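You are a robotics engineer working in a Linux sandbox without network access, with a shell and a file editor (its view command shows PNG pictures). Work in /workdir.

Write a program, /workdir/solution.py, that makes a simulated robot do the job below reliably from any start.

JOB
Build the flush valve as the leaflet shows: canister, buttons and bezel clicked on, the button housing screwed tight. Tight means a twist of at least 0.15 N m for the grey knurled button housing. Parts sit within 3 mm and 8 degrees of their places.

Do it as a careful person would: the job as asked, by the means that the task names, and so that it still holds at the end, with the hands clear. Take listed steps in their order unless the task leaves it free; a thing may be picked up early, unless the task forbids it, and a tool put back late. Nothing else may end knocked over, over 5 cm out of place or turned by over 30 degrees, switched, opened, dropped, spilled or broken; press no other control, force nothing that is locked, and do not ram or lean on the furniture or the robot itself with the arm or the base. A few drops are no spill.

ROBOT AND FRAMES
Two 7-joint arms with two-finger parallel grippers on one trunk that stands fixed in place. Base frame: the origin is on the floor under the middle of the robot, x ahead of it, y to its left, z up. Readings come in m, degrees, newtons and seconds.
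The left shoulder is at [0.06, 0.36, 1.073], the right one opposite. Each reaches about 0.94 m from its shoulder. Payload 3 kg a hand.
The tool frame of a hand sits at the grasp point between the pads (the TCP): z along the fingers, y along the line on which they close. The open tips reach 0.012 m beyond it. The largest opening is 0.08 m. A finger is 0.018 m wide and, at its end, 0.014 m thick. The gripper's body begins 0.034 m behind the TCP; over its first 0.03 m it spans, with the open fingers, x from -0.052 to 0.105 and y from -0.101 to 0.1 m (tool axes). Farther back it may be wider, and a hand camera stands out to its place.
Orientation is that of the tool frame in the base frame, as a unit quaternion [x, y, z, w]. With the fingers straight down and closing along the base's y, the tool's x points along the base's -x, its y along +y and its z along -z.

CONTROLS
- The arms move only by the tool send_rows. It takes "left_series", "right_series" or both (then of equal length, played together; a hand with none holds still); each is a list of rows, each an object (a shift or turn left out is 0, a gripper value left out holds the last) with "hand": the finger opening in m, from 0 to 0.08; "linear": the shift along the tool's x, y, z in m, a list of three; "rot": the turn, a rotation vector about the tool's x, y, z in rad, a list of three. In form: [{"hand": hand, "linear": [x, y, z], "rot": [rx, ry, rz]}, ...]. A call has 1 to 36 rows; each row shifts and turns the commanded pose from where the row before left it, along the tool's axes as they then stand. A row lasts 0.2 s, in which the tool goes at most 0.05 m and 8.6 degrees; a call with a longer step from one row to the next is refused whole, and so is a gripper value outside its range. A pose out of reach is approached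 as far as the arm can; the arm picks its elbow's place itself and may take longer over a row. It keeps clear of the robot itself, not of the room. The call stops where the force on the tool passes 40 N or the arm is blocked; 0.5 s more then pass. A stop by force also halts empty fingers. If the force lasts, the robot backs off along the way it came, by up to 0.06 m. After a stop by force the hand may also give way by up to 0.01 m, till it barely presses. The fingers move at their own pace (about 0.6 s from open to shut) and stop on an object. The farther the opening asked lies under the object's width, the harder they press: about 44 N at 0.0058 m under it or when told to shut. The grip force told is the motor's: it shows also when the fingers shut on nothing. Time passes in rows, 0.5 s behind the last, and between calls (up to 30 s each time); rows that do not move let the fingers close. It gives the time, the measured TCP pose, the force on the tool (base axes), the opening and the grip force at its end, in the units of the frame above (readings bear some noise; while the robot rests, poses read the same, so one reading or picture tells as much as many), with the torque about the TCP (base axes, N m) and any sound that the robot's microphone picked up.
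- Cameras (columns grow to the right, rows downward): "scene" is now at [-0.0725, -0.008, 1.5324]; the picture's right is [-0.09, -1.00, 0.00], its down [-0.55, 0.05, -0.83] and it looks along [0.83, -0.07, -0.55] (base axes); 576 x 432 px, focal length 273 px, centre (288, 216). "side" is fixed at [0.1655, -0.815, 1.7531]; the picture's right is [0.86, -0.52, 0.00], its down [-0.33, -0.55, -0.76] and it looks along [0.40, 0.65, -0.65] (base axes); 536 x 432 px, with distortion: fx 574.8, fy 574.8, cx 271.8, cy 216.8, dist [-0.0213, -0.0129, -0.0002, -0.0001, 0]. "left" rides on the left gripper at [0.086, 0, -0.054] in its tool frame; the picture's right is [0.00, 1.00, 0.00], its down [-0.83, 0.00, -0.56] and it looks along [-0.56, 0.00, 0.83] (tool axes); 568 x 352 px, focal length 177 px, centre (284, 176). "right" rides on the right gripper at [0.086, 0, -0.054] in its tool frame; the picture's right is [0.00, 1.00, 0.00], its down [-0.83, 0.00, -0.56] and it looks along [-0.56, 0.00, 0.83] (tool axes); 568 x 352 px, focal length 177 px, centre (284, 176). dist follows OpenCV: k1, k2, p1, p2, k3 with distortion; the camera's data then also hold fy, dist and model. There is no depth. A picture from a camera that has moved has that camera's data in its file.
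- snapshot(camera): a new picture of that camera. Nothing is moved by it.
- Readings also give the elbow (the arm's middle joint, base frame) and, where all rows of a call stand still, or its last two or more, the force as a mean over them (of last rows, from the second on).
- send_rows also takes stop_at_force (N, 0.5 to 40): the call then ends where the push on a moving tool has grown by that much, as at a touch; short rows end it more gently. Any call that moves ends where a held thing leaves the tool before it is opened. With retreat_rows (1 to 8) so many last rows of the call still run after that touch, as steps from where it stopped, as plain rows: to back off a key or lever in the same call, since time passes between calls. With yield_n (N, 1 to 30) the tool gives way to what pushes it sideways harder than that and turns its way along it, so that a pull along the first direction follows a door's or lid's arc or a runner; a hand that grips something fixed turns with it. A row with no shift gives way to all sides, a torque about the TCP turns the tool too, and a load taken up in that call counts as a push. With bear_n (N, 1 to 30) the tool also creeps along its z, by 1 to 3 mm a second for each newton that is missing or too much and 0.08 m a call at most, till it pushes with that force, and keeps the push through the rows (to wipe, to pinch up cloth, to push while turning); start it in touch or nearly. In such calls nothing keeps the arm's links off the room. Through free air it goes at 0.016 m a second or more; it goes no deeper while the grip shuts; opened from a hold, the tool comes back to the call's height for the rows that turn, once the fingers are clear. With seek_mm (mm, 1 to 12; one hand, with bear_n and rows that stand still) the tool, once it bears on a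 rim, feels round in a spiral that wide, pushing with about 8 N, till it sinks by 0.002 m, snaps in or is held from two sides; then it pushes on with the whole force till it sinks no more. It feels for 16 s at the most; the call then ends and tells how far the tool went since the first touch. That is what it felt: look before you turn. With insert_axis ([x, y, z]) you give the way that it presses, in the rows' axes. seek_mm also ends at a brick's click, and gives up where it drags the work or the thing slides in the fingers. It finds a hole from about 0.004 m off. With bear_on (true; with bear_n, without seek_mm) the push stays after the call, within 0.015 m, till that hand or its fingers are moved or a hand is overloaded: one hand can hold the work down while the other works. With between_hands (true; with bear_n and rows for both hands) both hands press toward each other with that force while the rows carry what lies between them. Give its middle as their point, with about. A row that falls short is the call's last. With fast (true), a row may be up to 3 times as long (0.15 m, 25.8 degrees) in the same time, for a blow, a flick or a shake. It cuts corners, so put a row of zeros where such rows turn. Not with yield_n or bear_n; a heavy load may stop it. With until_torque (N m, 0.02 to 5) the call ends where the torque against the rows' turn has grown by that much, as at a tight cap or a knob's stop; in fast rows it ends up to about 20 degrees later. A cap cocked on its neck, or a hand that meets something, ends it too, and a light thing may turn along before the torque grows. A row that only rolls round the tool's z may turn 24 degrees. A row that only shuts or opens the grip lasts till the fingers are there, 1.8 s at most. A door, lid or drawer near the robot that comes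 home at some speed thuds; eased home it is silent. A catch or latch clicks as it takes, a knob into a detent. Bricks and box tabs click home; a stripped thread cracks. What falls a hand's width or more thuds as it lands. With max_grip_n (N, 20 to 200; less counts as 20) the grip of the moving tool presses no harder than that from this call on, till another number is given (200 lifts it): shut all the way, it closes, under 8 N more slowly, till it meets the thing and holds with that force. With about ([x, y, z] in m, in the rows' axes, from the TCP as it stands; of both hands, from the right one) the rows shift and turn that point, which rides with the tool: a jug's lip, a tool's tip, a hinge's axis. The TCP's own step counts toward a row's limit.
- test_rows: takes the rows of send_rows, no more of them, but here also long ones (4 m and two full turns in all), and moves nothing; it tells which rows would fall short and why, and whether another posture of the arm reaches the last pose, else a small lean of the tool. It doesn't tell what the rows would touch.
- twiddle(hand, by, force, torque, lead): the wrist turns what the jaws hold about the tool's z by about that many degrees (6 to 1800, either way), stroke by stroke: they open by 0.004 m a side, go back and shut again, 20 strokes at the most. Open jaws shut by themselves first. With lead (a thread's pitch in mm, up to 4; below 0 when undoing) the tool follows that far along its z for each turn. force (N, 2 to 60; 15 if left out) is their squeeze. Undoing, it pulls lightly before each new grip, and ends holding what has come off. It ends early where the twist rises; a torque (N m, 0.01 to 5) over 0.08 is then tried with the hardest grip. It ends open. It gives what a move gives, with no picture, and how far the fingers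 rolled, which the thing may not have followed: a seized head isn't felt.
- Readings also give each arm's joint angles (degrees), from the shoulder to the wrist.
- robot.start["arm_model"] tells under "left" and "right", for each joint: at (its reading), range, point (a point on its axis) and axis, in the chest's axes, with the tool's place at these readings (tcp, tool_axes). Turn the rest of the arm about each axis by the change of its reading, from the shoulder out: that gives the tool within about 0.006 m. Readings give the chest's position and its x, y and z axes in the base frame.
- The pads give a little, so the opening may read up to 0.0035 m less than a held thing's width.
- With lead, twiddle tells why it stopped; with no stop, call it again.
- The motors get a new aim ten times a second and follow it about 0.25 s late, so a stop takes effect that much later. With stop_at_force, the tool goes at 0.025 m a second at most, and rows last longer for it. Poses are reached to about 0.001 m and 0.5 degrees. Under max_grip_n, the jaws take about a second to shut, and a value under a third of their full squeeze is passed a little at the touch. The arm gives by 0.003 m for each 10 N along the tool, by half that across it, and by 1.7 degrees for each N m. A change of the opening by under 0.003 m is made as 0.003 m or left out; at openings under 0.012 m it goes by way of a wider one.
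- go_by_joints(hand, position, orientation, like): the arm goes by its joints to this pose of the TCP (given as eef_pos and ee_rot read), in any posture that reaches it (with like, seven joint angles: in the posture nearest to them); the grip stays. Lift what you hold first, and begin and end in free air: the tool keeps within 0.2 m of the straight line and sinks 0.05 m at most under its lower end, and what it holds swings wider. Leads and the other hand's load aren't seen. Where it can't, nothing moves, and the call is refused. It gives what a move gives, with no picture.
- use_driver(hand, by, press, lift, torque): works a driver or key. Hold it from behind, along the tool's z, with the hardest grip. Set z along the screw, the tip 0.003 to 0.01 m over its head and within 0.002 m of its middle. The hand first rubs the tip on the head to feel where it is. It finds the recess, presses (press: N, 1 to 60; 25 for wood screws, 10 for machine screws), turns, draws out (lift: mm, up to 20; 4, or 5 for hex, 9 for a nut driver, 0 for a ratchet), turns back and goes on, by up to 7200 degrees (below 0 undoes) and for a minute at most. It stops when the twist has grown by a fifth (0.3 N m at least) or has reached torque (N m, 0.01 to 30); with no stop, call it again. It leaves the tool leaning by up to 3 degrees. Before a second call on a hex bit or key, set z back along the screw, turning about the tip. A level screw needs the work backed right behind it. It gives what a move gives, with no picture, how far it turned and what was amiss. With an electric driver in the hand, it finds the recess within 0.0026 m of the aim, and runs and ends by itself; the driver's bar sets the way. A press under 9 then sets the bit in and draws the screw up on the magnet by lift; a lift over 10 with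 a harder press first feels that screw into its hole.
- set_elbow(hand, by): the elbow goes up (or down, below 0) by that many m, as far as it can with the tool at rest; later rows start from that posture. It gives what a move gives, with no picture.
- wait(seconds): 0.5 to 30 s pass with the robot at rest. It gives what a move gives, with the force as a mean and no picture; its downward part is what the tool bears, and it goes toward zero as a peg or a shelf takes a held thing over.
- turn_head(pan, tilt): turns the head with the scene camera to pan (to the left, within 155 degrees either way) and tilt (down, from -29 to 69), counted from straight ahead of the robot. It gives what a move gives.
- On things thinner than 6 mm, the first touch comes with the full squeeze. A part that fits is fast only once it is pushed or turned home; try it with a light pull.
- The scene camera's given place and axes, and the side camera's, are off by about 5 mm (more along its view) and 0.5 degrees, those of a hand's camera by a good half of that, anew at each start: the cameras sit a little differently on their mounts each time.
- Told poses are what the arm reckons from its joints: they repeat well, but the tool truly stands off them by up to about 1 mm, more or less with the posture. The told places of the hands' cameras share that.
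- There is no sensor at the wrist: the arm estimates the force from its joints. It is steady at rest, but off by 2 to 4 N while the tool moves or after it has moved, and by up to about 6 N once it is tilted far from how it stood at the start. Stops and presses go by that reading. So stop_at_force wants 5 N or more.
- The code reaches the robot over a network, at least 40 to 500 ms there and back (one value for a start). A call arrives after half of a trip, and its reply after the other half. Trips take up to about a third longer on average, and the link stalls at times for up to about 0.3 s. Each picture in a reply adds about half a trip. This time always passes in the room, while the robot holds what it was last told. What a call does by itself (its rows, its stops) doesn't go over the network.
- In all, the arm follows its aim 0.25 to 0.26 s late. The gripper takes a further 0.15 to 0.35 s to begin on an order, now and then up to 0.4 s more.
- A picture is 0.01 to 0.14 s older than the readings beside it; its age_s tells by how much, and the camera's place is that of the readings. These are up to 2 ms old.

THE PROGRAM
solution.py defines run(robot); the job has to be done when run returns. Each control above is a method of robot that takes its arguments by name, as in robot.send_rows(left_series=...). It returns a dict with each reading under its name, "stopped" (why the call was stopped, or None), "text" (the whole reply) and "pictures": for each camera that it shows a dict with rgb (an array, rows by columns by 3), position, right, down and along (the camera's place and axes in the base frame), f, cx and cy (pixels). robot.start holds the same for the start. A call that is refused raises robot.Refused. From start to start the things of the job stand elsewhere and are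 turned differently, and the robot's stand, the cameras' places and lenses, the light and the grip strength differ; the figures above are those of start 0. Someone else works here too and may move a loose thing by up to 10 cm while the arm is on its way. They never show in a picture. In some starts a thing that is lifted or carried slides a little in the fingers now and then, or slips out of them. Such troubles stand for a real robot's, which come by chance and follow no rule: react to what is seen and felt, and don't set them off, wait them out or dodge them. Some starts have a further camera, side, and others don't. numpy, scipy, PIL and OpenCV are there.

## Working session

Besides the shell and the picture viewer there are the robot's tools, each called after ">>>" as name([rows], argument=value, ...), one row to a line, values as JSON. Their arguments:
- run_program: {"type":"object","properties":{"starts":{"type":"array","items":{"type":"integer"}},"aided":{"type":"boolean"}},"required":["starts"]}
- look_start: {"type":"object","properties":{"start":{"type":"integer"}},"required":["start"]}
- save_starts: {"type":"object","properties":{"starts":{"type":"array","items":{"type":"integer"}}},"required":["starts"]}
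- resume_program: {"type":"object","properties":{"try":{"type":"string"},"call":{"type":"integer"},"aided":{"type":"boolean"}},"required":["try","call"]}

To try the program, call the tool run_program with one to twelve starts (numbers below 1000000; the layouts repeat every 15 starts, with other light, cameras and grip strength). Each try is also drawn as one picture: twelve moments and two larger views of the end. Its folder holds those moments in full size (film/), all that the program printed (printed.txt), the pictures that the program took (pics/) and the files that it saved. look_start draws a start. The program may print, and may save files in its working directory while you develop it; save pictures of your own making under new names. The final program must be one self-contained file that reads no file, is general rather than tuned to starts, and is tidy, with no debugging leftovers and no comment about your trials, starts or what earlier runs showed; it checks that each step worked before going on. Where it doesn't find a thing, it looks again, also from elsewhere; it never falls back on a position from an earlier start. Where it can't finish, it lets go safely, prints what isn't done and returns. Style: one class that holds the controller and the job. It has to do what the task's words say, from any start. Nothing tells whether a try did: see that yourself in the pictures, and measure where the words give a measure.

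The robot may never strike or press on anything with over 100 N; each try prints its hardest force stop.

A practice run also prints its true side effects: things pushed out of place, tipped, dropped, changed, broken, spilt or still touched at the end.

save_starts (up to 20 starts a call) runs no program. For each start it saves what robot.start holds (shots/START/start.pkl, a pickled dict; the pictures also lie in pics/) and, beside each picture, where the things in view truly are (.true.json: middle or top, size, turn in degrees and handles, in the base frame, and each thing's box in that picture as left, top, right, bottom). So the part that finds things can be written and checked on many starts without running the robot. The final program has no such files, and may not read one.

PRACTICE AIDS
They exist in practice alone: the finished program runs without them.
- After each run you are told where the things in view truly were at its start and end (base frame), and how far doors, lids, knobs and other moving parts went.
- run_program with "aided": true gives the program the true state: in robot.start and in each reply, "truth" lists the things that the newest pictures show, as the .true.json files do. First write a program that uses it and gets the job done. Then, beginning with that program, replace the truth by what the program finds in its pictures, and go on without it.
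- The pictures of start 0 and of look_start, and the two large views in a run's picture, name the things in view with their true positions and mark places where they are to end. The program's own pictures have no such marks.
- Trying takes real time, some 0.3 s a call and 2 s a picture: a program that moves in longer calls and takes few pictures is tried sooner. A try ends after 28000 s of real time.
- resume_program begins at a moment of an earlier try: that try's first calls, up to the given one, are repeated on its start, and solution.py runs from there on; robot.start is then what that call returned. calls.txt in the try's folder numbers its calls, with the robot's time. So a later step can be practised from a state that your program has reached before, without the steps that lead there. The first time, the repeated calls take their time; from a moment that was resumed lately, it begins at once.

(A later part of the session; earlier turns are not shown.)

```bash
cd /workdir && cat src/b_search.py
```

```text
    # ------------------------------------------------------------------ finding

    def edge_field(self, view, plane):
        """The picture's edges laid on a level map, as doubled angles, and the weight of each cell."""
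        corner = apply(invert(self.camera(view)), plane[0, 0])
        lens = np.array([[view.f, 0, view.centre[0]], [0, view.f, view.centre[1]], [0, 0, 1]])
        warp = lens @ np.c_[self.camera(view)[:2, :3].T * CELL, corner]
        flat, strength, depth = (
            cv2.warpPerspective(layer, warp, plane.shape[1::-1], flags=cv2.INTER_LINEAR | cv2.WARP_INVERSE_MAP)
            for layer in (view.image, view.strength, view.depth))
        gx, gy = (cv2.Sobel(flat, -1, *order) for order in ((1, 0), (0, 1)))
        cosine, sine = (cv2.transform(layer, np.ones((1, 3))) for layer in (gx * gx - gy * gy, 2 * gx * gy))
        weight = self.nearness(view, plane) * cv2.erode(np.float32(depth > 1), None)
        strength *= weight / (np.hypot(cosine, sine) + 1e-6)
        return cosine * strength, sine * strength, weight

    def nearness(self, view, points):
        """A weight that falls off with the distance from the camera."""
        rays = np.float32(points - self.camera(view)[:3, 3])
        return np.clip((0.45 - np.sqrt(np.einsum('...i,...i', rays, rays))) / 0.2, 0, 1)

    def colours_at(self, views, points):
        """The log colours that the views show at rows of points, and their weights."""
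        logs = np.log([10 + cv2.remap(view.image, np.float32(self.project(view, points)), None, cv2.INTER_LINEAR)
                       for view in views])
        weights = np.array([self.nearness(view, points) * self.in_picture(view, points) for view in views])
        return logs @ np.float32([[1, 0, 1 / 3], [-1, -1, 1 / 3], [0, 1, 1 / 3]]), weights

    def circle_peaks(self, name, foot, views, ground):
        """The poses on the ground, raised by foot, at which the views show something like a part's top rims."""
        rims = np.array([c for c, shape in zip(CYLINDERS[name], SHAPES[name]) if 't' in shape[-1]])
        shares = np.sqrt(np.abs(rims[:, 2])) / np.sqrt(np.abs(rims[:, 2])).sum()
        yaws = np.arange(0, STEPS[name].symmetry or 1, 10)
        scores, seen = np.zeros((len(yaws), *ground.shape[:2]), np.float32), 0.5
        for view in views:
            fields, supports = {top: self.edge_field(view, ground + UP * (foot + top)) for top in set(rims[:, 4])}, []
            for (_, _, r, _, top), share in zip(rims, shares):
                support, weight = ring_support(fields[top], abs(r))
                supports.append(support * float(share))
                seen = seen + weight * share
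            for score, yaw in zip(scores, yaws):
                steps = -np.round(rims[:, :2] @ yawed(yaw)[:2, :2].T / CELL).astype(int)
                score += cv2.dilate(sum(np.roll(s, tuple(by), (1, 0)) for s, by in zip(supports, steps)), None)
        return [(score, pose(ground[i, j] + UP * foot, yawed(yaws[k])))
                for score, k, i, j in peaks_of(scores / seen, 100)]

    def line_peaks(self, name, foot, views, ground):
        """The poses on the ground, raised by foot, at which the views show something like a lying part."""
        axis = middle_of(name, lying_pose(name, UP * foot, 0))
        cosine, sine, weight = sum(np.array(self.edge_field(view, ground + axis)) for view in views)
        headings = np.arange(0, 360, 6)
        scores = np.array([cv2.filter2D(np.float32((cosine * np.cos(a) + sine * np.sin(a)) / (weight + 0.5)), -1,
                                        side_view(name, heading))
                           for heading, a in zip(headings, np.radians(2 * headings))])
        return [(score, lying_pose(name, ground[i, j] + UP * foot, headings[k]))
                for score, k, i, j in peaks_of(scores, 100)]

    def likeness(self, name, poses, views, middle):
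        """For each pose, how well the colours that the views show there suit the part, from 0 to 1."""
        colours, weights = self.colours_at(views, table_cells(middle, 0.25, 0.25)[::5, ::5])
        table = np.median(colours[weights > 0.2], axis=0)
        colours, weights = self.colours_at(views, np.array([apply(T, core_points(name)) for T in poses]))
        alike = np.exp(-(((colours - table - COLOURS[name]) / [0.45, 0.45, 1.0]) ** 2).sum(-1))
        return np.sqrt((alike * weights).sum((0, 2)) / (weights.sum((0, 2)) + 1))

    def search(self, name, views, middle, size, foot, lying=False):
        """Candidates (score, pose), the best first, for a part within size of a place and at that height."""
        peaks = (self.line_peaks if lying else self.circle_peaks)(name, foot, views, table_cells(middle, size, size))
        peaks = [(score, T) for score, T in peaks if self.leaflet_gap(middle_of(name, T)[None]) > 0.005]
        alike = self.likeness(name, [T for _, T in peaks], views, middle) if peaks else []
        return sorted(((score * share, T) for (score, T), share in zip(peaks, alike)), key=lambda peak: -peak[0])

    @staticmethod
    def assign(candidates):
        """The best poses for the parts at which none overlaps another."""
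        options = [(0.0, {})]
        for name, peaks in candidates.items():
            best = sorted((peak for peak in peaks if peak[0] > 0.15), key=lambda peak: -peak[0])[:8]
            options += [(total + score, {**chosen, name: T}) for total, chosen in options for score, T in best
                        if apart(name, T, chosen)]
            options = sorted(options, key=lambda option: -option[0])[:60]
        return options[0][1]

    def find_leaflet(self, views):
        """The middle of the leaflet's lower front edge, with x pointing behind it."""
        ground = table_cells((0.98, 0), 0.2, 0.5)
        cosine, sine, weight = sum(np.array(self.edge_field(view, ground)) for view in views)
        x, y = np.meshgrid(np.arange(-0.12, 0.121, CELL), np.arange(-0.22, 0.221, CELL))
        options = []
        for yaw in np.radians(np.arange(-30, 31, 1.5)):
            across, along = x * np.cos(yaw) + y * np.sin(yaw), y * np.cos(yaw) - x * np.sin(yaw)
            line = np.float32(np.exp(-(across / 0.004) ** 2) * (np.abs(along) < 0.21))
            field = (cosine * np.cos(2 * yaw) + sine * np.sin(2 * yaw)) / (weight + 0.3)
            support = cv2.filter2D(field, -1, line / line.sum(), borderType=cv2.BORDER_CONSTANT)
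            options.append((support.max(), pose(ground.reshape(-1, 3)[support.argmax()], turn(UP * yaw))))
        self.log('leaflet', max(o[0] for o in options))
        return max(options, key=lambda option: option[0])[1]

    def find_board(self):
        """The board's pose, from the parts that stand on it."""
        names = [name for name in ON_BOARD if name in self.world and self.world[name][2, 3] > TABLE + 0.004]
        if len(names) > 1:
            along, middle = np.polyfit([ON_BOARD[name][0] * MM for name in names],
                                       [self.world[name][:2, 3] for name in names], 1)
            self.world['board'] = pose([*middle, TABLE], turn(UP * np.arctan2(along[1], along[0])))

    def survey_views(self, hand, rise):
        """Pictures of this hand's half of the table, the wrist going round on two spots."""
        views = []
        for x, y, z, rolls in ((0.62, 0.28, 0.205, [0]), (0.67, 0.18, 0.18, [-180, -90, 0, 90]),
                               (0.76, 0.1, 0.19, [10]), (0.79, 0.27, 0.2, [90, 0, -90, -180])):
            p = np.array([x - rise, y * SENSE[hand], TABLE + z + rise])
            for roll in rolls:
                self.travel(hand, pose(p, hand_axes(bearing(hand, p) + SENSE[hand] * roll)), 0.08, rest=2)
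                views.append(self.snap(hand))
        self.park(hand)
        return views

    def survey(self, rise):
        """Looks over the whole table for the parts and trues up the cameras on them."""
        for hand in HANDS:
            self.park(hand)
        views = {hand: self.survey_views(hand, rise) for hand in HANDS}
        for windows in ((8, 8, 6, 6, 4, 4, 3, 2), (4, 3, 3, 2, 2, 1.5, 1.5)):
            self.leaflet = self.find_leaflet(views['left'] + views['right'])
            candidates = {name: [peak for hand in HANDS for peak in self.search(
                name, views[hand], HALF[hand], 0.29, ON_BOARD.get(name, (0, 0))[1] * MM)] for name in STEPS}
            self.world = self.assign(candidates)
            self.report(candidates, self.world)
            for hand in HANDS:
                near = [name for name, T in self.world.items() if T[1, 3] * SENSE[hand] > -0.05]
                self.calibrate(hand, views[hand], near, windows)
        self.find_board()

    def look_around(self, near):
        """Pictures from over a place, the wrist going round."""
        hand, other = sorted(HANDS, key=lambda hand: np.linalg.norm(near - SHOULDER[hand]))
        self.park(other)
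        p, views = np.array([np.clip(near[0] + 0.02, 0.55, 0.8), near[1], TABLE + 0.19]), []
        p[:2] += (SHOULDER[hand] - p)[:2] * max(1 - 0.74 / np.linalg.norm((SHOULDER[hand] - p)[:2]), 0)
        for roll in (0, 90, -90, -180):
            T = pose(p, hand_axes(bearing(hand, p) + SENSE[hand] * roll))
            while self.clearance(apply(T, self.bulk(hand, 0.08))) < 0.012 and T[2, 3] < TABLE + 0.24:
                T = shifted(T, UP * 0.01)
            self.travel(hand, T, 0.08, rest=2)
            views.append(self.snap(hand))
        return views

    def closest(self, views, place):
        """Of the views that show a place, the four nearest to it."""
        views = [view for view in views if self.in_picture(view, place[None])[0] and self.nearness(view, place) > 0.1]
        return sorted(views, key=lambda view: -self.nearness(view, place))[:4]

    def weigh(self, name, views, T):
        """Fits a part from a rough pose, and scores the outcome by its edges and its colour."""
        place, free = middle_of(name, T), askew(T)
        views = self.closest(views, place)
        if len(views) < 2:
            return Lead(0.0, place, {name: T})
        found, share = self.fit({name: T}, views, (6, 6, 0.3 + 3 * free, 8 * free, 8 * free, 12), (9, 6, 4, 3, 2, 1.5))
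        T = found[name] if free else pose([*found[name][:2, 3], T[2, 3]], yawed(yaw_of(found[name])))
        points = apply(T, hull_points(name))
        odds = (lowest(name, T) > TABLE - 0.003 and self.leaflet_gap(middle_of(name, T)[None]) > 0.005
                and (apart(name, T, self.world) or self.near_goal(name, T)))
        if leaning(name, T):
            odds *= 0.9 if self.clearance(np.vstack([points, (points + points[::-1]) / 2]), [name]) < 0.01 else 0.7
        return Lead(odds * share * self.likeness(name, [T], views, place)[0], middle_of(name, T), {name: T})

    def locate(self, name, views, middle, size):
        """The best lead that the views give to a part that stands, lies, leans or has fallen onto the valve."""
        def best(foot, lying):
            peaks = self.search(name, views, middle, size, foot * MM, lying)
            return [T for _, T in peaks if apart(name, T, self.world)][:3]

        if name in self.built:
            return self.locate_valve(views, middle, size)
        poses = [T for foot in {0, ON_BOARD.get(name, (0, 0))[1]} for T in best(foot, False)]
        if height_of(name) > 0.015:
            for T in best(0, True):
                poses += [T, lying_pose(name, middle_of(name, T) * [1, 1, 0] + UP * TABLE, heading_along(T) + 180)]
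        if self.due(name):
            poses += self.landings(name, 0.012)
        leads = [self.weigh(name, views, T) for T in poses] + [Lead(0.0, middle, {name: pose(middle)})]
        for trial in range(200):
            leads.sort(key=lambda lead: -lead.score)
            if leads[0].score > SURE:
                break
            k = trial % min(len(leads), 6 - trial // 40)
            lead = self.weigh(name, views, jolted(name, leads[k].poses[name], self.dice))
            while lead.score > leads[k].score:
                leads[k], lead = lead, self.weigh(name, views, lead.poses[name])
        self.log('   leads', trial, *['%.2f %s;' % (l.score, ps(l.poses[name])) for l in leads[:3]])
        return max(leads, key=lambda lead: lead.score)

    def locate_valve(self, views, middle, size):
        """The best lead that the views give to the valve, shifted or turned as a whole."""
        seat, leads = self.world['seat'], []
        places = [pose(seat[:3, 3], yawed(by) @ seat[:3, :3]) for by in range(-36, 13, 12)]
        for _, T in self.search('seat', views, middle, size, 0)[:4]:
            places += [T, pose(T[:3, 3], seat[:3, :3])]
        for T in places:
            valve = {name: T @ invert(seat) @ self.world[name] for name in self.built}
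            found, share = self.fit(valve, self.closest(views, T[:3, 3] + UP * 0.03), (5, 5, 0, 0, 0, 8),
                                    (8, 5, 3, 2, 1.5, 1.5))
            leads.append(Lead(share, found['seat'][:3, 3], found))
        return max(leads, key=lambda lead: lead.score)

    def review(self, name, near):
        """Looks round a place for a part, and for its neighbours that have gone too. Returns the lead to the part."""
        views = self.look_around(near)
        gone = {other: T for other, T in self.world.items() if other in STEPS and other not in self.built
                and np.linalg.norm((T[:3, 3] - near)[:2]) < 0.14 and self.weigh(other, views, T).score < 0.35}
        for other in gone:
            del self.world[other]
        for other, T in gone.items():
            lead = self.locate(other, views, T[:3, 3], 0.12)
            self.log('note neighbour', other, '%.2f' % lead.score, lead.place * 1000)
            self.world.update(lead.poses if lead.score > LIKELY else {other: T})
        if set(gone) & set(ON_BOARD):
            self.find_board()
        return self.locate(name, views, near, 0.17)

    def find_again(self, name, near):
        """Looks for a part round about where it was last, and then wherever a look over the table points to."""
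        for hand in (None, *sorted(HANDS, key=lambda hand: np.linalg.norm(near - SHOULDER[hand]))):
            if hand:
                self.park(HANDS[hand == 'left'])
                near = self.locate(name, self.survey_views(hand, 0.04), HALF[hand], 0.29).place
            for _ in range(2):
                lead = self.review(name, near)
                if lead.score > LIKELY - 0.025 * self.attempt:
                    return self.world.update(lead.poses)
                near, before = lead.place, near
                if np.linalg.norm((near - before)[:2]) < 0.04:
                    break
        raise Trouble(f'the {name} is not to be found')
```

```bash
cd /workdir && sed -n 1,300p src/c_job.py
```

```text
    # ------------------------------------------------------------------ planning

    def goal(self, name):
        """Where a part is to go, judging by the part that takes it."""
        step = STEPS[name]
        mate = self.world[step.mate]
        yaw = yaw_of(mate)
        if step.mate == 'canister':
            along = self.world['pipe'][:3, 3] + self.world['pipe'][:3, 2] * 0.11 - mate[:3, 3]
            yaw = np.degrees(np.arctan2(along[1], along[0])) + THREAD_TURN * (name == 'housing')
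        return pose(mate[:3, 3], yawed(yaw)) @ pose(np.array(step.place) * MM)

    def due(self, name):
        """Whether a part is the next one to go on."""
        return list(STEPS).index(name) == len(self.built)

    def landings(self, name, drop):
        """Where a part that is let go that far over its place may come to rest; the brace droops toward the pipe."""
        return [self.goal(name) @ pose(UP * rise, turn([0, np.radians(droop), 0]))
                for rise in np.arange(0, drop + 0.001, 0.006) for droop in ((0, 3.5, 7) if name == 'brace' else (0,))]

    def near_goal(self, name, T):
        """Whether the next part stands in its place or on the way down to it."""
        return self.due(name) and np.linalg.norm((T - self.goal(name))[:2, 3]) < 0.003 and not toppled(T)

    def on_valve(self, name):
        """The target of putting a part in its place: its poses, the way in, and how far it may be let fall."""
        step = STEPS[name]
        slack = 0 if step.click or name == 'housing' else max(step.entry - 8, 0) * MM
        poses = [self.goal(name) @ pose(np.zeros(3), yawed(by)) for by in range(0, 360, step.symmetry or 10)]
        return SimpleNamespace(poses=poses, entry=step.entry * MM, slack=slack, final=True)

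    def on_table(self, name):
        """The targets of setting a part down on a free spot: standing, or else lying with its foot to the back."""
        room = {tuple(p): self.clearance(p[None], [name])
                for p in grid(np.arange(0.6, 0.77, 0.02), np.arange(-0.3, 0.31, 0.02), [TABLE])}
        spots = []
        for p in np.array(sorted(room, key=lambda p: 0.05 * (p[0] + abs(p[1])) - min(room[p], 0.08))):
            if room[tuple(p)] > radius_of(name) + 0.012 and all(np.linalg.norm(p - q) > 0.07 for q in spots):
                spots.append(p)
        standing = [pose(p, yawed(by)) for p in spots[:4] for by in range(0, 360, 15)]
        lying = [lying_pose(name, p, by) for p in spots[:6] for by in range(150, 211, 15)]
        lying = [T for T in lying if self.clearance(apply(T, hull_points(name)), [name]) > 0.012]
        slack = 0.02 if height_of(name) < 2.5 * radius_of(name) else 0.003
        return [SimpleNamespace(poses=poses, entry=0.0, slack=slack, final=False) for poses in (standing, lying)]

    def rate(self, hand, T, points, skip, rise, slack=0.0):
        """How good a tool pose is (below 0: no good), and how far within slack it must be raised to be free."""
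        roll, lean = wrist_roll(hand, T), 180 - tilt_of(T)
        if lean > 80 or abs(roll + 45) > 150 or (arm := posture(hand, T)).spare < 0.01:
            return -1.0, 0.0
        reach = min(arm.spare, spare_reach(hand, shifted(T, UP * rise))) - 0.01
        if reach < 0 or (arm.bend > 20 and (arm.twist > 95 or abs(roll + wrap(arm.roll - roll) + 45) > 150)):
            return -1.0, 0.0
        ahead, aside, _ = np.abs(yawed(arm.twist)[:, 0]) * np.sin(np.radians(arm.bend))
        skew = np.degrees(np.arctan2(aside, ahead + 0.15))
        points = np.vstack([apply(T, points), arm.wrist + grid([-0.05, 0.05], [-0.05, 0.05], [-0.07])])
        raised = max(TABLE + 0.001 - points[:, 2].min(), 0)
        while raised <= slack and (gap := self.clearance(points + UP * raised, [skip]) - 0.002) < 0:
            raised += max(-gap, 0.001)
        if raised > slack:
            return -1.0, 0.0
        return (3 + min(gap / 0.02, 1) + min(reach / 0.03, 1) - abs(roll) / 900 * (1 + min(lean, 20) / 5)
                - (lean + skew) / 100 - (skew / 60) ** 2 - raised / 0.05), raised

    def standing_grips(self, hand, name):
        """Widths and tool poses to take a part that stands, in groups that hold a round part alike."""
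        step, T = STEPS[name], self.world[name]
        holds = BRACE_HOLDS if name == 'brace' else [(0, step.width, bearing(hand, T[:3, 3]) - yaw_of(T), 10)]
        for (along, width, first, stride), pitch in product(holds, range(-50, 76, 5)):
            tips = 0.012 * np.cos(np.radians(pitch)) + 0.009 * abs(np.sin(np.radians(pitch)))
            height = max(step.grip * MM, step.floor * MM + tips + 0.0025, TABLE - T[2, 3] + tips + 0.0015)
            yield width * MM, [T @ pose([along * MM, 0, height], hand_axes(first + by, pitch))
                               for by in range(0, 360, stride)]

    def lying_grips(self, hand, name):
        """The same for a part that lies: across it or, if it is short, end to end or askew.

        A part too thin for the middle of the pads is taken by their lower corner."""
        T, length = self.world[name], height_of(name)
        holds = [(2 * max(r for _, _, r, foot, top in CYLINDERS[name] if foot <= height <= top), height, 0)
                 for height in np.linspace(0.006, length - 0.004, 9 if length > 0.05 else 5)]
        if length < 0.05:
            girth = 2 * radius_of(name)
            holds += [(length, length / 2, 90)]
            holds += [(width + 0.3 * other, length / 2, across + skew) for skew in (-22, 22)
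                      for width, other, across in ((girth, length, 0), (length, girth, 90))]
        for (width, height, across), pitch, flip in product(holds, range(-50, 31, 5), (0, 180)):
            group, shut, fingers = [], gripper_points(width + 0.005), gripper_points(width + PLAY)[:108]
            for side in (0, -10, 10, -20, 20) if width > 0.02 and not across else (0,):
                R = turn(T[:3, 2] * np.radians(side)) @ hand_axes(heading_along(T) + across + flip, pitch)
                corner = R @ [0.009 * np.sign(pitch), 0, 0.012]
                for part in (0, 0.2, 0.4, 0.6, 0.7, 0.8):
                    P = pose(apply(T, UP * height) - part * corner, R)
                    tips = apply(P, fingers)
                    if (spare_reach(hand, P) > 0 and tips[:, 2].min() > TABLE + 0.0012
                            and not touches(name, apply(invert(T) @ P, shut), 0.002)
                            and self.clearance(tips, [name]) > 0.002):
                        group.append(P)
                        break
            yield width, group

    def best_place(self, hand, held, target):
        """The best way to bring a part that is held like this to the target, or None."""
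        points, plans = gripper_points(held.width + PLAY), []
        for goal in (goal for goal in target.poses if toppled(goal) or abs(held.pose[1, 2]) < 0.15):
            place = goal @ invert(held.pose)
            score, drop = self.rate(hand, place, points, held.name, target.entry + 0.02, target.slack)
            if score > 0:
                plans.append(SimpleNamespace(score=score - abs(held.pose[1, 2] * held.pose[1, :2]).sum() * 3, hand=hand,
                                             width=held.width, goal=goal, place=place, drop=drop, final=target.final))
        return max(plans, key=lambda plan: plan.score, default=None)

    def plan(self, name, targets):
        """The best hand and tool poses to take a part where it is and to bring it to the first target possible."""
        T, picks = self.world[name], []
        for hand in HANDS:
            for width, group in (self.lying_grips if toppled(T) else self.standing_grips)(hand, name):
                points = gripper_points(width + PLAY)
                rated = [(self.rate(hand, P, points, name, 0.05)[0], P) for P in group]
                rated = sorted(((score + self.dice.uniform(0, 0.2 * self.attempt), hand, width, P)
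                                for score, P in rated if score > 0), key=lambda pick: -pick[0])
                picks += rated if STEPS[name].symmetry and not toppled(T) else rated[:1]
        for target in targets:
            best = None
            for score, hand, width, P in sorted(picks, key=lambda pick: -pick[0]):
                if best and score + 5 < best.score:
                    break
                plan = self.best_place(hand, SimpleNamespace(name=name, pose=invert(P) @ T, width=width), target)
                if plan and (not best or score + plan.score > best.score):
                    best, plan.pick, plan.score = plan, P, score + plan.score
            if best:
                return best
        raise self.missing(name, f'no arm can take the {name} where it is')

    # ------------------------------------------------------------------ measuring

    def look(self, hand, hover, opening=None):
        """Pictures from both sides of the hover pose, where there is room, and then from that pose."""
        views = []
        first = np.sign(hover[:3, 1] @ (self.aimed(hand) - hover)[:3, 3]) or 1
        for side in (first, -first):
            for shift, rise in ((0.045, 0.01), (0.03, 0.01), (0.045, 0.04), (0.03, 0.04)):
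                T = shifted(hover, hover[:3, 1] * side * shift + UP * rise)
                if spare_reach(hand, T) > 0.006 and self.clearance(apply(T, self.bulk(hand, opening))) > 0.008:
                    self.travel(hand, T, opening, rest=2)
                    views.append(self.snap(hand))
                    break
        self.travel(hand, hover, opening, rest=2)
        return views + [self.snap(hand)]

    def measure(self, guesses, views, spread, least):
        """Measures things that stand as one, from the best guess; their known height trues up the camera.

        Tells whether at least that share of their edges was found."""
        guess, found, share = max(((guess, *self.fit(guess, views, spread)) for guess in guesses), key=lambda g: g[2])
        if share >= least:
            name, hand = next(iter(found)), views[0].hand
            sink = UP * (middle_of(name, guess[name]) - middle_of(name, found[name]))[2]
            sink *= abs(sink[2]) < 0.0025
            self.world.update({name: shifted(T, sink) for name, T in found.items()})
            self.mount[hand] = shifted(self.mount[hand], sink @ views[0].tool[:3, :3])
        return share >= least

    def measure_loose(self, name, views):
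        before = self.world[name]
        peaks = [] if askew(before) else self.search(name, views, before[:3, 3], 0.06, before[2, 3] - TABLE)[:2]
        others = [T for score, T in peaks
                  if score > 0.2 and apart(name, T, self.world) and np.linalg.norm((T - before)[:3, 3]) > 0.002]
        lean = 1.5 if askew(before) or name in ('pipe', 'green rod', 'blue rod') else 0
        if not self.measure([{name: T} for T in [before] + others], views, (3, 3, 1, lean, lean, 10),
                            max(0.48 - 0.04 * self.attempt, 0.36)):
            raise self.missing(name, f'the {name} is not where it was')

    def measure_valve(self, mate, views):
        """Measures the valve as a whole, and then the part of it that matters now."""
        valve = {name: self.world[name] for name in self.built}
        if not self.measure([valve], views, (3, 3, 1, 0, 0, 4), 0.42):
            lead = self.locate_valve(views, valve['seat'][:3, 3], 0.13)
            if not self.measure([lead.poses], views, (3, 3, 1, 0, 0, 4), max(0.42 - 0.04 * self.attempt, 0.3)):
                raise self.missing('seat', 'the valve is not where it was')
        names = self.built[self.built.index(mate):] if mate == 'housing' else [mate]
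        if names != self.built:
            self.world.update(self.refit(names, views, 12 * (mate == 'housing')))

    def refit(self, names, views, doubt):
        """The poses of some parts of the valve, which may have turned about its axis by that many degrees."""
        parts, axis = {name: self.world[name] for name in names}, self.world['seat'][:3, 3]
        windows = (8, 8, 6, 6, 4, 3, 2, 1.5) if doubt else (3, 2, 1.5, 1.5)
        fits = {by: self.fit(spun(parts, axis, by), views, (1, 1, 0.5, 0, 0, 3), windows)
                for by in range(-doubt, doubt + 1, 4)}
        return fits[max(fits, key=lambda by: fits[by][1] - 0.002 * abs(by))][0]

    def measure_held(self, hand, views, doubtful):
        """Measures how the part sits in the fingers, where it may have slid down or, more seldom, swung round."""
        held, down, fits = self.held[hand], -views[-1].tool[2, :3], []
        for slide, swing in product(np.arange(-3, 9.1, 1.5), range(-12, 13, 4)):
            guess = pose(down * slide * MM, turn([0, np.radians(swing), 0])) @ held.pose
            found, share = self.fit({held.name: guess}, views[-2:], (0.6, 1, 0.8, 0.5, 1.5 if swing else 0.7, 0.7),
                                    (4, 3, 2, 1.5), in_hand=True)
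            odds = 0.01 * abs(slide) + 0.003 * abs(swing) + (0.04 if doubtful else 0.09) * bool(swing)
            fits.append((share - odds, found[held.name]))
        score, found = max(fits, key=lambda outcome: outcome[0])
        self.log('held', '%.2f' % score, (found - held.pose)[:3, 3] * 1000, 'swing %.1f' % tilt_of(invert(held.pose) @ found))
        if score < 0.3:
            raise Trouble(f'the {held.name} does not sit in the fingers as it should')
        held.pose = found

    # ------------------------------------------------------------------ handling

    def settle(self, hand, goal, point):
        """Comes down on the goal, and again until a point that rides with the tool is well over its mark."""
        for attempt in range(4):
            self.go(hand, *[shifted(goal, UP * 0.005)][:attempt], goal, step=0.005, rest=2)
            miss = apply(self.tool(hand), point) - apply(goal, point)
            self.log('   settle', miss * 1000)
            if np.linalg.norm(miss[:2]) < (0.3 + 0.1 * attempt) * MM:
                break

    def grasp(self, hand, name, pick, width):
        """Looks at a part from close by and shuts the fingers on it."""
        before = self.world[name]
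        grip = invert(before) @ pick
        hover = shifted(pick, UP * (apply(before, hull_points(name))[:, 2].max() + 0.028 - pick[2, 3]))
        self.park(HANDS[hand == 'left'])
        views = self.look(hand, hover, width + PLAY)
        if name in self.built:
            self.measure_valve(name, views)
        else:
            self.measure_loose(name, views)
        if not STEPS[name].symmetry and not toppled(before):
            self.world[name] = self.world[name] @ pose(np.zeros(3), yawed(yaw_of(before) - yaw_of(self.world[name])))
        if difference(self.world[name] @ grip, pick) > 0.025:
            raise Trouble(f'the {name} has been moved')
        pick = self.world[name] @ grip
        self.go(hand, shifted(pick, UP * (hover[2, 3] - pick[2, 3] - 0.008)), rest=0)
        if self.move(hand, shifted(pick, UP * 0.004), step=0.005, rest=0, stop_at_force=12):
            raise self.missing(name, f'the fingers met something on their way down to the {name}')
        self.settle(hand, pick, np.zeros(3))
        self.set_fingers(hand, 0)
        self.log('grip', self.opening(hand) * 1000, self.reading[hand + '_grasp_force'], self.reading[hand + '_contact_force'])
        if not max(width - (0.014 if toppled(before) else 0.004), 0.006) < self.opening(hand) < width + 0.002:
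            raise self.missing(name, f'the fingers did not shut on the {name}')
        inside = invert(self.tool(hand)) @ self.world.pop(name)
        inside[1, 3] = -inside[1, :3] @ grip[:3, 3]
        self.held[hand] = SimpleNamespace(name=name, pose=inside, width=self.opening(hand) + 0.001)

    def release(self, hand):
        """Opens the fingers and draws them up clear of everything under them."""
        held, self.held[hand] = self.held[hand], None
        self.world[held.name] = self.tool(hand) @ held.pose
        self.set_fingers(hand, held.width + PLAY)
        rise = 0.02
        while rise < 0.15 and self.clearance(apply(shifted(self.aimed(hand), UP * rise), self.bulk(hand, 0))) < 0.012:
            rise += 0.005
        self.go(hand, shifted(self.aimed(hand), UP * rise), step=0.015, rest=2)

    def let_down(self, hand, depth):
        """Lowers the held part by that much, or until it rests on something, and lets go of it."""
        self.move(hand, shifted(self.aimed(hand), -UP * depth), step=0.002, stop_at_force=7)
        self.release(hand)

    def set_down(self, plan):
        """Puts the held part on its spot of the table."""
        hand, name = plan.hand, self.held[plan.hand].name
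        self.travel(hand, shifted(plan.goal @ invert(self.held[hand].pose), UP * (plan.drop + 0.006)))
        self.let_down(hand, 0.006 if plan.drop else 0.009)
        self.world[name] = plan.goal

    def carrying_pose(self, plan, goal, rise):
        """The tool pose that has the held part upright, this far over the goal."""
        held = self.held[plan.hand]
        yaw, symmetry = yaw_of(plan.place @ held.pose), STEPS[held.name].symmetry
        if symmetry:
            yaw += wrap(yaw_of(goal) - yaw, symmetry)
        return pose(goal[:3, 3] + UP * rise, yawed(yaw)) @ invert(held.pose)

    def level(self, hand, goal):
        """How far the held part's foot is over the goal."""
        return (self.tool(hand) @ self.held[hand].pose)[2, 3] - goal[2, 3]

    def insert(self, name, plan):
        """Threads the held part on: until it clicks, or as far as its place or as the fingers can follow it."""
        hand, step, clicks = plan.hand, STEPS[name], self.clicks
        over = step.entry * MM + 0.012
        for round_ in range(3):
            hover = self.carrying_pose(plan, self.goal(name), over)
            views = self.look(hand, hover)
            self.measure_valve(step.mate, views)
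            self.measure_held(hand, views, round_ + self.attempt > 0)
            goal, level = self.goal(name), step.entry * MM
            if difference(hover, self.carrying_pose(plan, goal, over)) > 0.012:
                plan = self.best_place(hand, self.held[hand], self.on_valve(name))
                self.log('note replanned', bool(plan))
                if not plan:
                    break
                continue
            for k, nudge in enumerate(NUDGES):
                line = shifted(goal, nudge)
```

```bash
cd /workdir && sed -n 300,590p src/c_job.py; cat src/z_run.py
```

```text
                line = shifted(goal, nudge)
                self.settle(hand, self.carrying_pose(plan, line, level + 0.0025), self.held[hand].pose[:3, 3])
                end = plan.drop or -0.003
                stopped = self.move(hand, self.carrying_pose(plan, line, max(level - 0.007, end)),
                                    step=step.push / 6000, stop_at_force=step.push)
                self.log('entry', bool(stopped), *self.state_of(hand, goal))
                if not stopped and level - 0.007 > end:
                    self.move(hand, self.carrying_pose(plan, line, end), step=0.003, stop_at_force=step.push)
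                    self.log('down', '', *self.state_of(hand, goal))
                level = self.level(hand, goal)
                if step.click and level < 0.003 and self.clicks == clicks:
                    self.press(hand, step.click + 3 * k)
                if self.clicks > clicks if step.click else level < plan.drop + 0.003:
                    return
            self.go(hand, self.carrying_pose(plan, goal, over), step=0.01)
        raise Trouble(f'the {name} does not go on')

    def press(self, hand, force):
        """Presses the held part down, slanting inward by as much as the arm bends outward."""
        inward = yawed(bearing(hand, self.aimed(hand)[:3, 3])) @ [-0.1, 0, -1]
        self.move(hand, shifted(self.aimed(hand), inward * 0.025), step=0.002, stop_at_force=min(force, 34))
        self.log('click', force, self.reading[hand + '_contact_force'])

    def twist(self, hand, degrees, press, **options):
        """Turns the held housing clockwise while pressing on it, giving way to what pushes the tool sideways."""
        T, count = self.tool(hand), int(abs(degrees) / 8) + 1
        bend = yawed(bearing(hand, T[:3, 3]))[:, 0] * (press - self.push(hand)) * 0.055 * MM
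        give = np.array(self.reading[hand + '_contact_force']) * [0.08, 0.08, 0] * MM
        rows = [{'rot': [0, 0, float(np.radians(degrees / count))]} for _ in range(count)] + [{}] * 3
        rows[0]['linear'] = ((give - bend) @ T[:3, :3]).tolist()
        self.call('send_rows', **{hand + '_series': rows}, bear_n=press, **options)
        self.aim[hand] = shifted(self.read_pose(hand), -UP * self.push(hand) * 0.55 * MM)
        self.turned += heading_of(hand, T) - heading_of(hand, self.tool(hand))
        self.log('twist %.0f' % degrees, (self.tool(hand) - T)[:3, 3] * 1000, 'roll %.0f turned %.0f' % (wrist_roll(hand, self.tool(hand)), self.turned),
                 self.reading[hand + '_contact_force'], self.reading[hand + '_moment'])
        return self.reading[hand + '_moment'][2]

    def let_go(self, hand):
        """Takes the push off a part of the valve and releases it."""
        for _ in range(3):
            if self.push(hand) > 4:
                T = self.tool(hand)
                self.aim[hand] = shifted(self.read_pose(hand), -UP * self.push(hand) * 0.55 * MM)
                self.move(hand, T, rest=2)
        self.release(hand)

    def take_top(self, name):
        """Takes the valve's top part from above, the wrist wound up for a clockwise turn. Returns the hand."""
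        step = STEPS[name]
        p = apply(self.world[name], UP * (step.floor + 14.5) * MM)
        hand = nearest_hand(p)
        heading = bearing(hand, p) + {'left': 100, 'right': 190}[hand]
        self.grasp(hand, name, pose(p, hand_axes(heading)), step.width * MM)
        return hand

    # ------------------------------------------------------------------ the job

    def take_stock(self, base):
        """Surveys the table, from another height each time, and tells whether the work can begin on the base.

        A part that three surveys do not show is looked for more closely when its turn comes."""
        self.survey(0.02 * (self.attempt % 3))
        unseen = [name for name in STEPS if name not in self.world]
        if base in unseen or (unseen and self.attempt < 2):
            return False
        self.lost = {name: (HALF['left'] + HALF['right']) / 2 for name in unseen}
        self.built = [base]
        return True

    def draw_seat_near(self):
        """Shifts the seat a little if one of the arms would have to stretch over it."""
        def stretch(T, which=max):
            return which(np.linalg.norm((T[:3, 3] - SHOULDER[hand])[:2]) for hand in HANDS)

        def room(T):
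            others = np.array([W[:2, 3] for name, W in self.world.items() if name not in self.built])
            return min(np.linalg.norm(others - apply(T, [x, 0, 0])[:2], axis=1).min() for x in (0, 0.058))

        seat = self.world['seat']
        if self.home is not None and stretch(seat, min) < 0.78:
            return
        limit = max(0.04, stretch(seat, min) - 0.765)
        places = [shifted(seat, by * limit) for by in grid(np.arange(-8, 1), np.arange(-8, 9), [0]) / 8
                  if np.linalg.norm(by) <= 1]
        places = [T for T in places if room(T) >= min(room(seat), 0.078) and self.clearance(
            apply(T, hull_points('seat')) * [1, 1, 0] + UP * TABLE, self.built) > 0.015]
        best = min(places + [seat], key=lambda T: max(stretch(T), 0.755) + 0.1 * np.linalg.norm(T - seat))
        if stretch(seat) > 0.775 and stretch(seat) - stretch(best) > 0.01:
            plan = self.plan('seat', [SimpleNamespace(poses=[best], entry=0.0, slack=0.0, final=False)])
            self.log('===== seat', plan.hand, (best - seat)[:3, 3] * 1000)
            self.grasp(plan.hand, 'seat', plan.pick, plan.width)
            self.go(plan.hand, shifted(self.aimed(plan.hand), UP * 0.005), step=0.003)
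            self.set_down(plan)
            self.world.update({name: self.goal(name) for name in self.built[1:]})
        self.home = best

    def in_place(self, name):
        return not toppled(self.world[name]) and np.linalg.norm((self.world[name] - self.goal(name))[:3, 3]) < 0.003

    def check(self, hand, name, drop):
        """Makes sure by eye that a part has come down to its place from where it was let go."""
        goal = self.goal(name)
        for rise in (0, 0.02):
            views = self.look(hand, shifted(self.aimed(hand), UP * rise)) if rise else [self.snap(hand)]
            found, share = max((self.fit({name: T}, views, (1, 1, 1.5, 2, 2, 3)) for T in self.landings(name, drop)),
                               key=lambda outcome: outcome[1])
            self.world.update(found)
            self.tr(name)
            alike = self.likeness(name, [found[name]], views, goal[:3, 3])[0]
            if share > 0.42 and alike > 0.25 and self.in_place(name):
                return
        raise self.missing(name, f'the {name} has not ended in its place')

    def put_on(self, name):
        """Brings a part to its place or, where that cannot be, to a better spot. Tells whether it is in place."""
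        step = STEPS[name]
        loose = not step.click and name != 'housing'
        if len(self.built) < 3:
            self.draw_seat_near()
        if not (loose and self.in_place(name)):
            direct = not (step.symmetry and toppled(self.world[name]))
            plan = self.plan(name, [self.on_valve(name)] * direct + self.on_table(name))
            hand = plan.hand
            self.log('=====', name, hand, 'pitch %.0f %.0f rolls %.0f %.0f drop %.0f' % (180 - tilt_of(plan.pick), 180 - tilt_of(plan.place), wrist_roll(hand, plan.pick), wrist_roll(hand, plan.place), plan.drop * 1000), '' if plan.final else 'to table')
            self.grasp(hand, name, plan.pick, plan.width)
            self.go(hand, shifted(self.aimed(hand), UP * 0.04), step=0.015)
            self.mishap(hand, name)
            if not plan.final:
                self.set_down(plan)
                return False
            self.insert(name, plan)
            if not loose:
                self.built.append(name)
                return True
            self.release(hand)
            self.check(hand, name, plan.drop)
        self.world[name] = self.goal(name)
        self.built.append(name)
        return True

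    def holding(self):
        return next((hand for hand in HANDS if self.held[hand]), None)

    def tighten(self, name):
        """Runs the housing down its thread and twists it until the pipe stops the brace, which is dragged along."""
        hand, yaw, twists = self.holding(), yaw_of(self.world['seat']), []
        while len(twists) < 3 or np.mean(twists[-2:]) < min(np.median(twists[:4]), 0.12) + TIGHT:
            if self.turned > THREAD_TURN + 400:
                raise Trouble('the housing does not get tight')
            room = 145 + SENSE[hand] * (wrist_roll(hand, self.tool(hand)) + 45) if hand else 0
            closing = self.turned > THREAD_TURN - 28
            if room < (70 if closing and not twists else 10) or tilt_of(self.tool(hand)) < 178 or len(twists) > 23:
                if hand:
                    self.let_go(hand)
                hand = self.take_top(name)
                self.tr('housing', 'canister', 'seat')
                if twists and wrap(yaw - yaw_of(self.world['seat'])) > 12:
                    break
                twists = twists[:4]
            elif not closing:
                self.twist(hand, min(room, 100, THREAD_TURN - 23 - self.turned), 8, until_torque=0.45)
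            else:
                twists.append(self.twist(hand, 2.5 if self.turned > THREAD_TURN - 3 else 4, 28))
        self.log('turned', self.turned)
        return hand

    def screw(self, name):
        """Screws the housing tight, eases the clamped stack back, and tells whether the brace is in line again.

        Under a light press and in small steps the stack turns on the seat, and the thread holds."""
        hand = self.tighten(name)
        self.yaws('tight')
        for degrees in [0] + [self.drag / 9] * 9:
            self.twist(hand, -degrees, (12, 14, 17, 9)[self.attempt % 4])
        self.let_go(hand)
        self.world[name] = pose(self.goal(name)[:3, 3] - UP * THREAD_LENGTH, yawed(yaw_of(self.world[name])))
        seat = self.world['seat']
        views = self.look(hand, upright(hand, apply(seat, [0.05, 0, 0.2]), yaw_of(seat) + 180))
        self.measure_valve(name, views)
        for part in ('seat', 'brace'):
            self.world.update(self.refit([part], views, 12))
        self.world['pipe'] = self.goal('pipe')
        askance = wrap(yaw_of(self.world['brace']) - yaw_of(self.world['seat']), 180)
        self.yaws('back, seen B-S %.1f' % askance)
        self.drag = np.clip(self.drag - askance, BRACE_DRAG - 5, BRACE_DRAG + 5)
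        return abs(askance) < 3.5 + 0.5 * self.attempt

    def poke(self, name):
        """Presses a part of the valve down with the fingertips; on the bezel they stand beside the buttons."""
        def over(rise):
            top = apply(self.world[name], UP * (height_of(name) + 0.012 + rise))
            return upright(hand, top, yaw_of(self.world.get('housing', np.eye(4))), 180)

        hand = nearest_hand(self.world[name][:3, 3])
        self.park(HANDS[hand == 'left'])
        self.measure_valve(STEPS[name].mate, self.look(hand, over(0.03), 0.032 * (name == 'bezel')))
        self.settle(hand, over(0.01), np.zeros(3))
        if not self.move(hand, over(-0.008), step=0.002, stop_at_force=6):
            raise Trouble(f'the {name} is not in its place')
        self.press(hand, 30 + self.attempt)
        self.go(hand, over(0.03), step=0.01)

    def press_home(self, name):
        """Lets go of the part put on last and, while a catch is open, presses the uppermost parts in turn."""
        if hand := self.holding():
            self.let_go(hand)
            self.world[name] = self.goal(name)
        if self.undone:
            uppermost = [part for part in ('large button', 'small button', 'bezel') if part in self.built] or [name]
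            self.log('===== poke', uppermost[self.attempt % len(uppermost)])
            self.poke(uppermost[self.attempt % len(uppermost)])
        return not self.undone

    def put_away(self, hand):
        """Sets the held part down on a free spot or, with no way to one, right where it is."""
        held = self.held[hand]
        plans = (self.best_place(hand, held, target) for target in self.on_table(held.name))
        with suppress(Trouble, StopIteration):
            self.set_down(next(filter(None, plans)))
        if self.held[hand]:
            self.let_down(hand, apply(self.aimed(hand), self.bulk(hand))[:, 2].min() - TABLE + 0.003)
            raise self.missing(held.name, f'there was no free spot for the {held.name}')

    def free_hands(self):
        """Lets go of whatever the hands hold, in its place or on the table, and draws them up."""
        for hand, held in self.held.items():
            if held:
                (self.let_go if held.name in self.built else self.put_away)(hand)
            elif self.opening(hand) > 0.003 and self.reading[hand + '_grasp_force'] > 5:
                self.set_fingers(hand, self.opening(hand) + PLAY)
            if self.aimed(hand)[2, 3] < TABLE + 0.17:
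                self.move(hand, shifted(self.aimed(hand), UP * (TABLE + 0.175 - self.aimed(hand)[2, 3])))

    def withdraw(self):
        """Lets go safely of whatever is still held, and takes both hands away from the work."""
        for _ in range(3):
            with suppress(Trouble):
                if self.holding() or self.lost:
                    self.free_hands()
                for hand in HANDS:
                    self.park(hand)
                return
        print('The hands could not be taken clear.')

    def persist(self, action, name):
        """Does one step until it has worked; after any trouble, frees the hands and finds what is missing."""
        troubled = False
        for self.attempt in range(8):
            try:
                if troubled:
                    self.free_hands()
                for part in [part for part in ('seat', name) if part in self.lost]:
                    self.find_again(part, self.lost[part])
                    self.tr(part)
                    self.log('note found', part, ps(self.world[part]))
                    self.lost.pop(part, None)
                if action(name):
                    return
            except Trouble as trouble:
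                troubled = True
                print(f'{name}: {trouble}')
                self.log('note', trouble)
                self.checkpoint('trouble')
        raise Trouble(f'giving up on the {name}')

    def build(self):
        """Does the leaflet's steps in their order, and ends with the hands empty and clear."""
        base, *to_do = STEPS
        try:
            self.persist(self.take_stock, base)
            while to_do:
                name = to_do[0]
                self.persist(self.put_on, name)
                if name == 'housing':
                    self.checkpoint('screw')
                    self.persist(self.screw, name)
                if name == 'housing' or STEPS[name].click:
                    self.persist(self.press_home, name)
                self.checkpoint(name)
                to_do.pop(0)
        except Trouble as trouble:
            print(trouble)
        finally:
            print(f'Not done: {", ".join(to_do)}.' if to_do else 'The flush valve is built.')
            self.withdraw()


def run(robot):
    ValveBuilder(robot).build()
```

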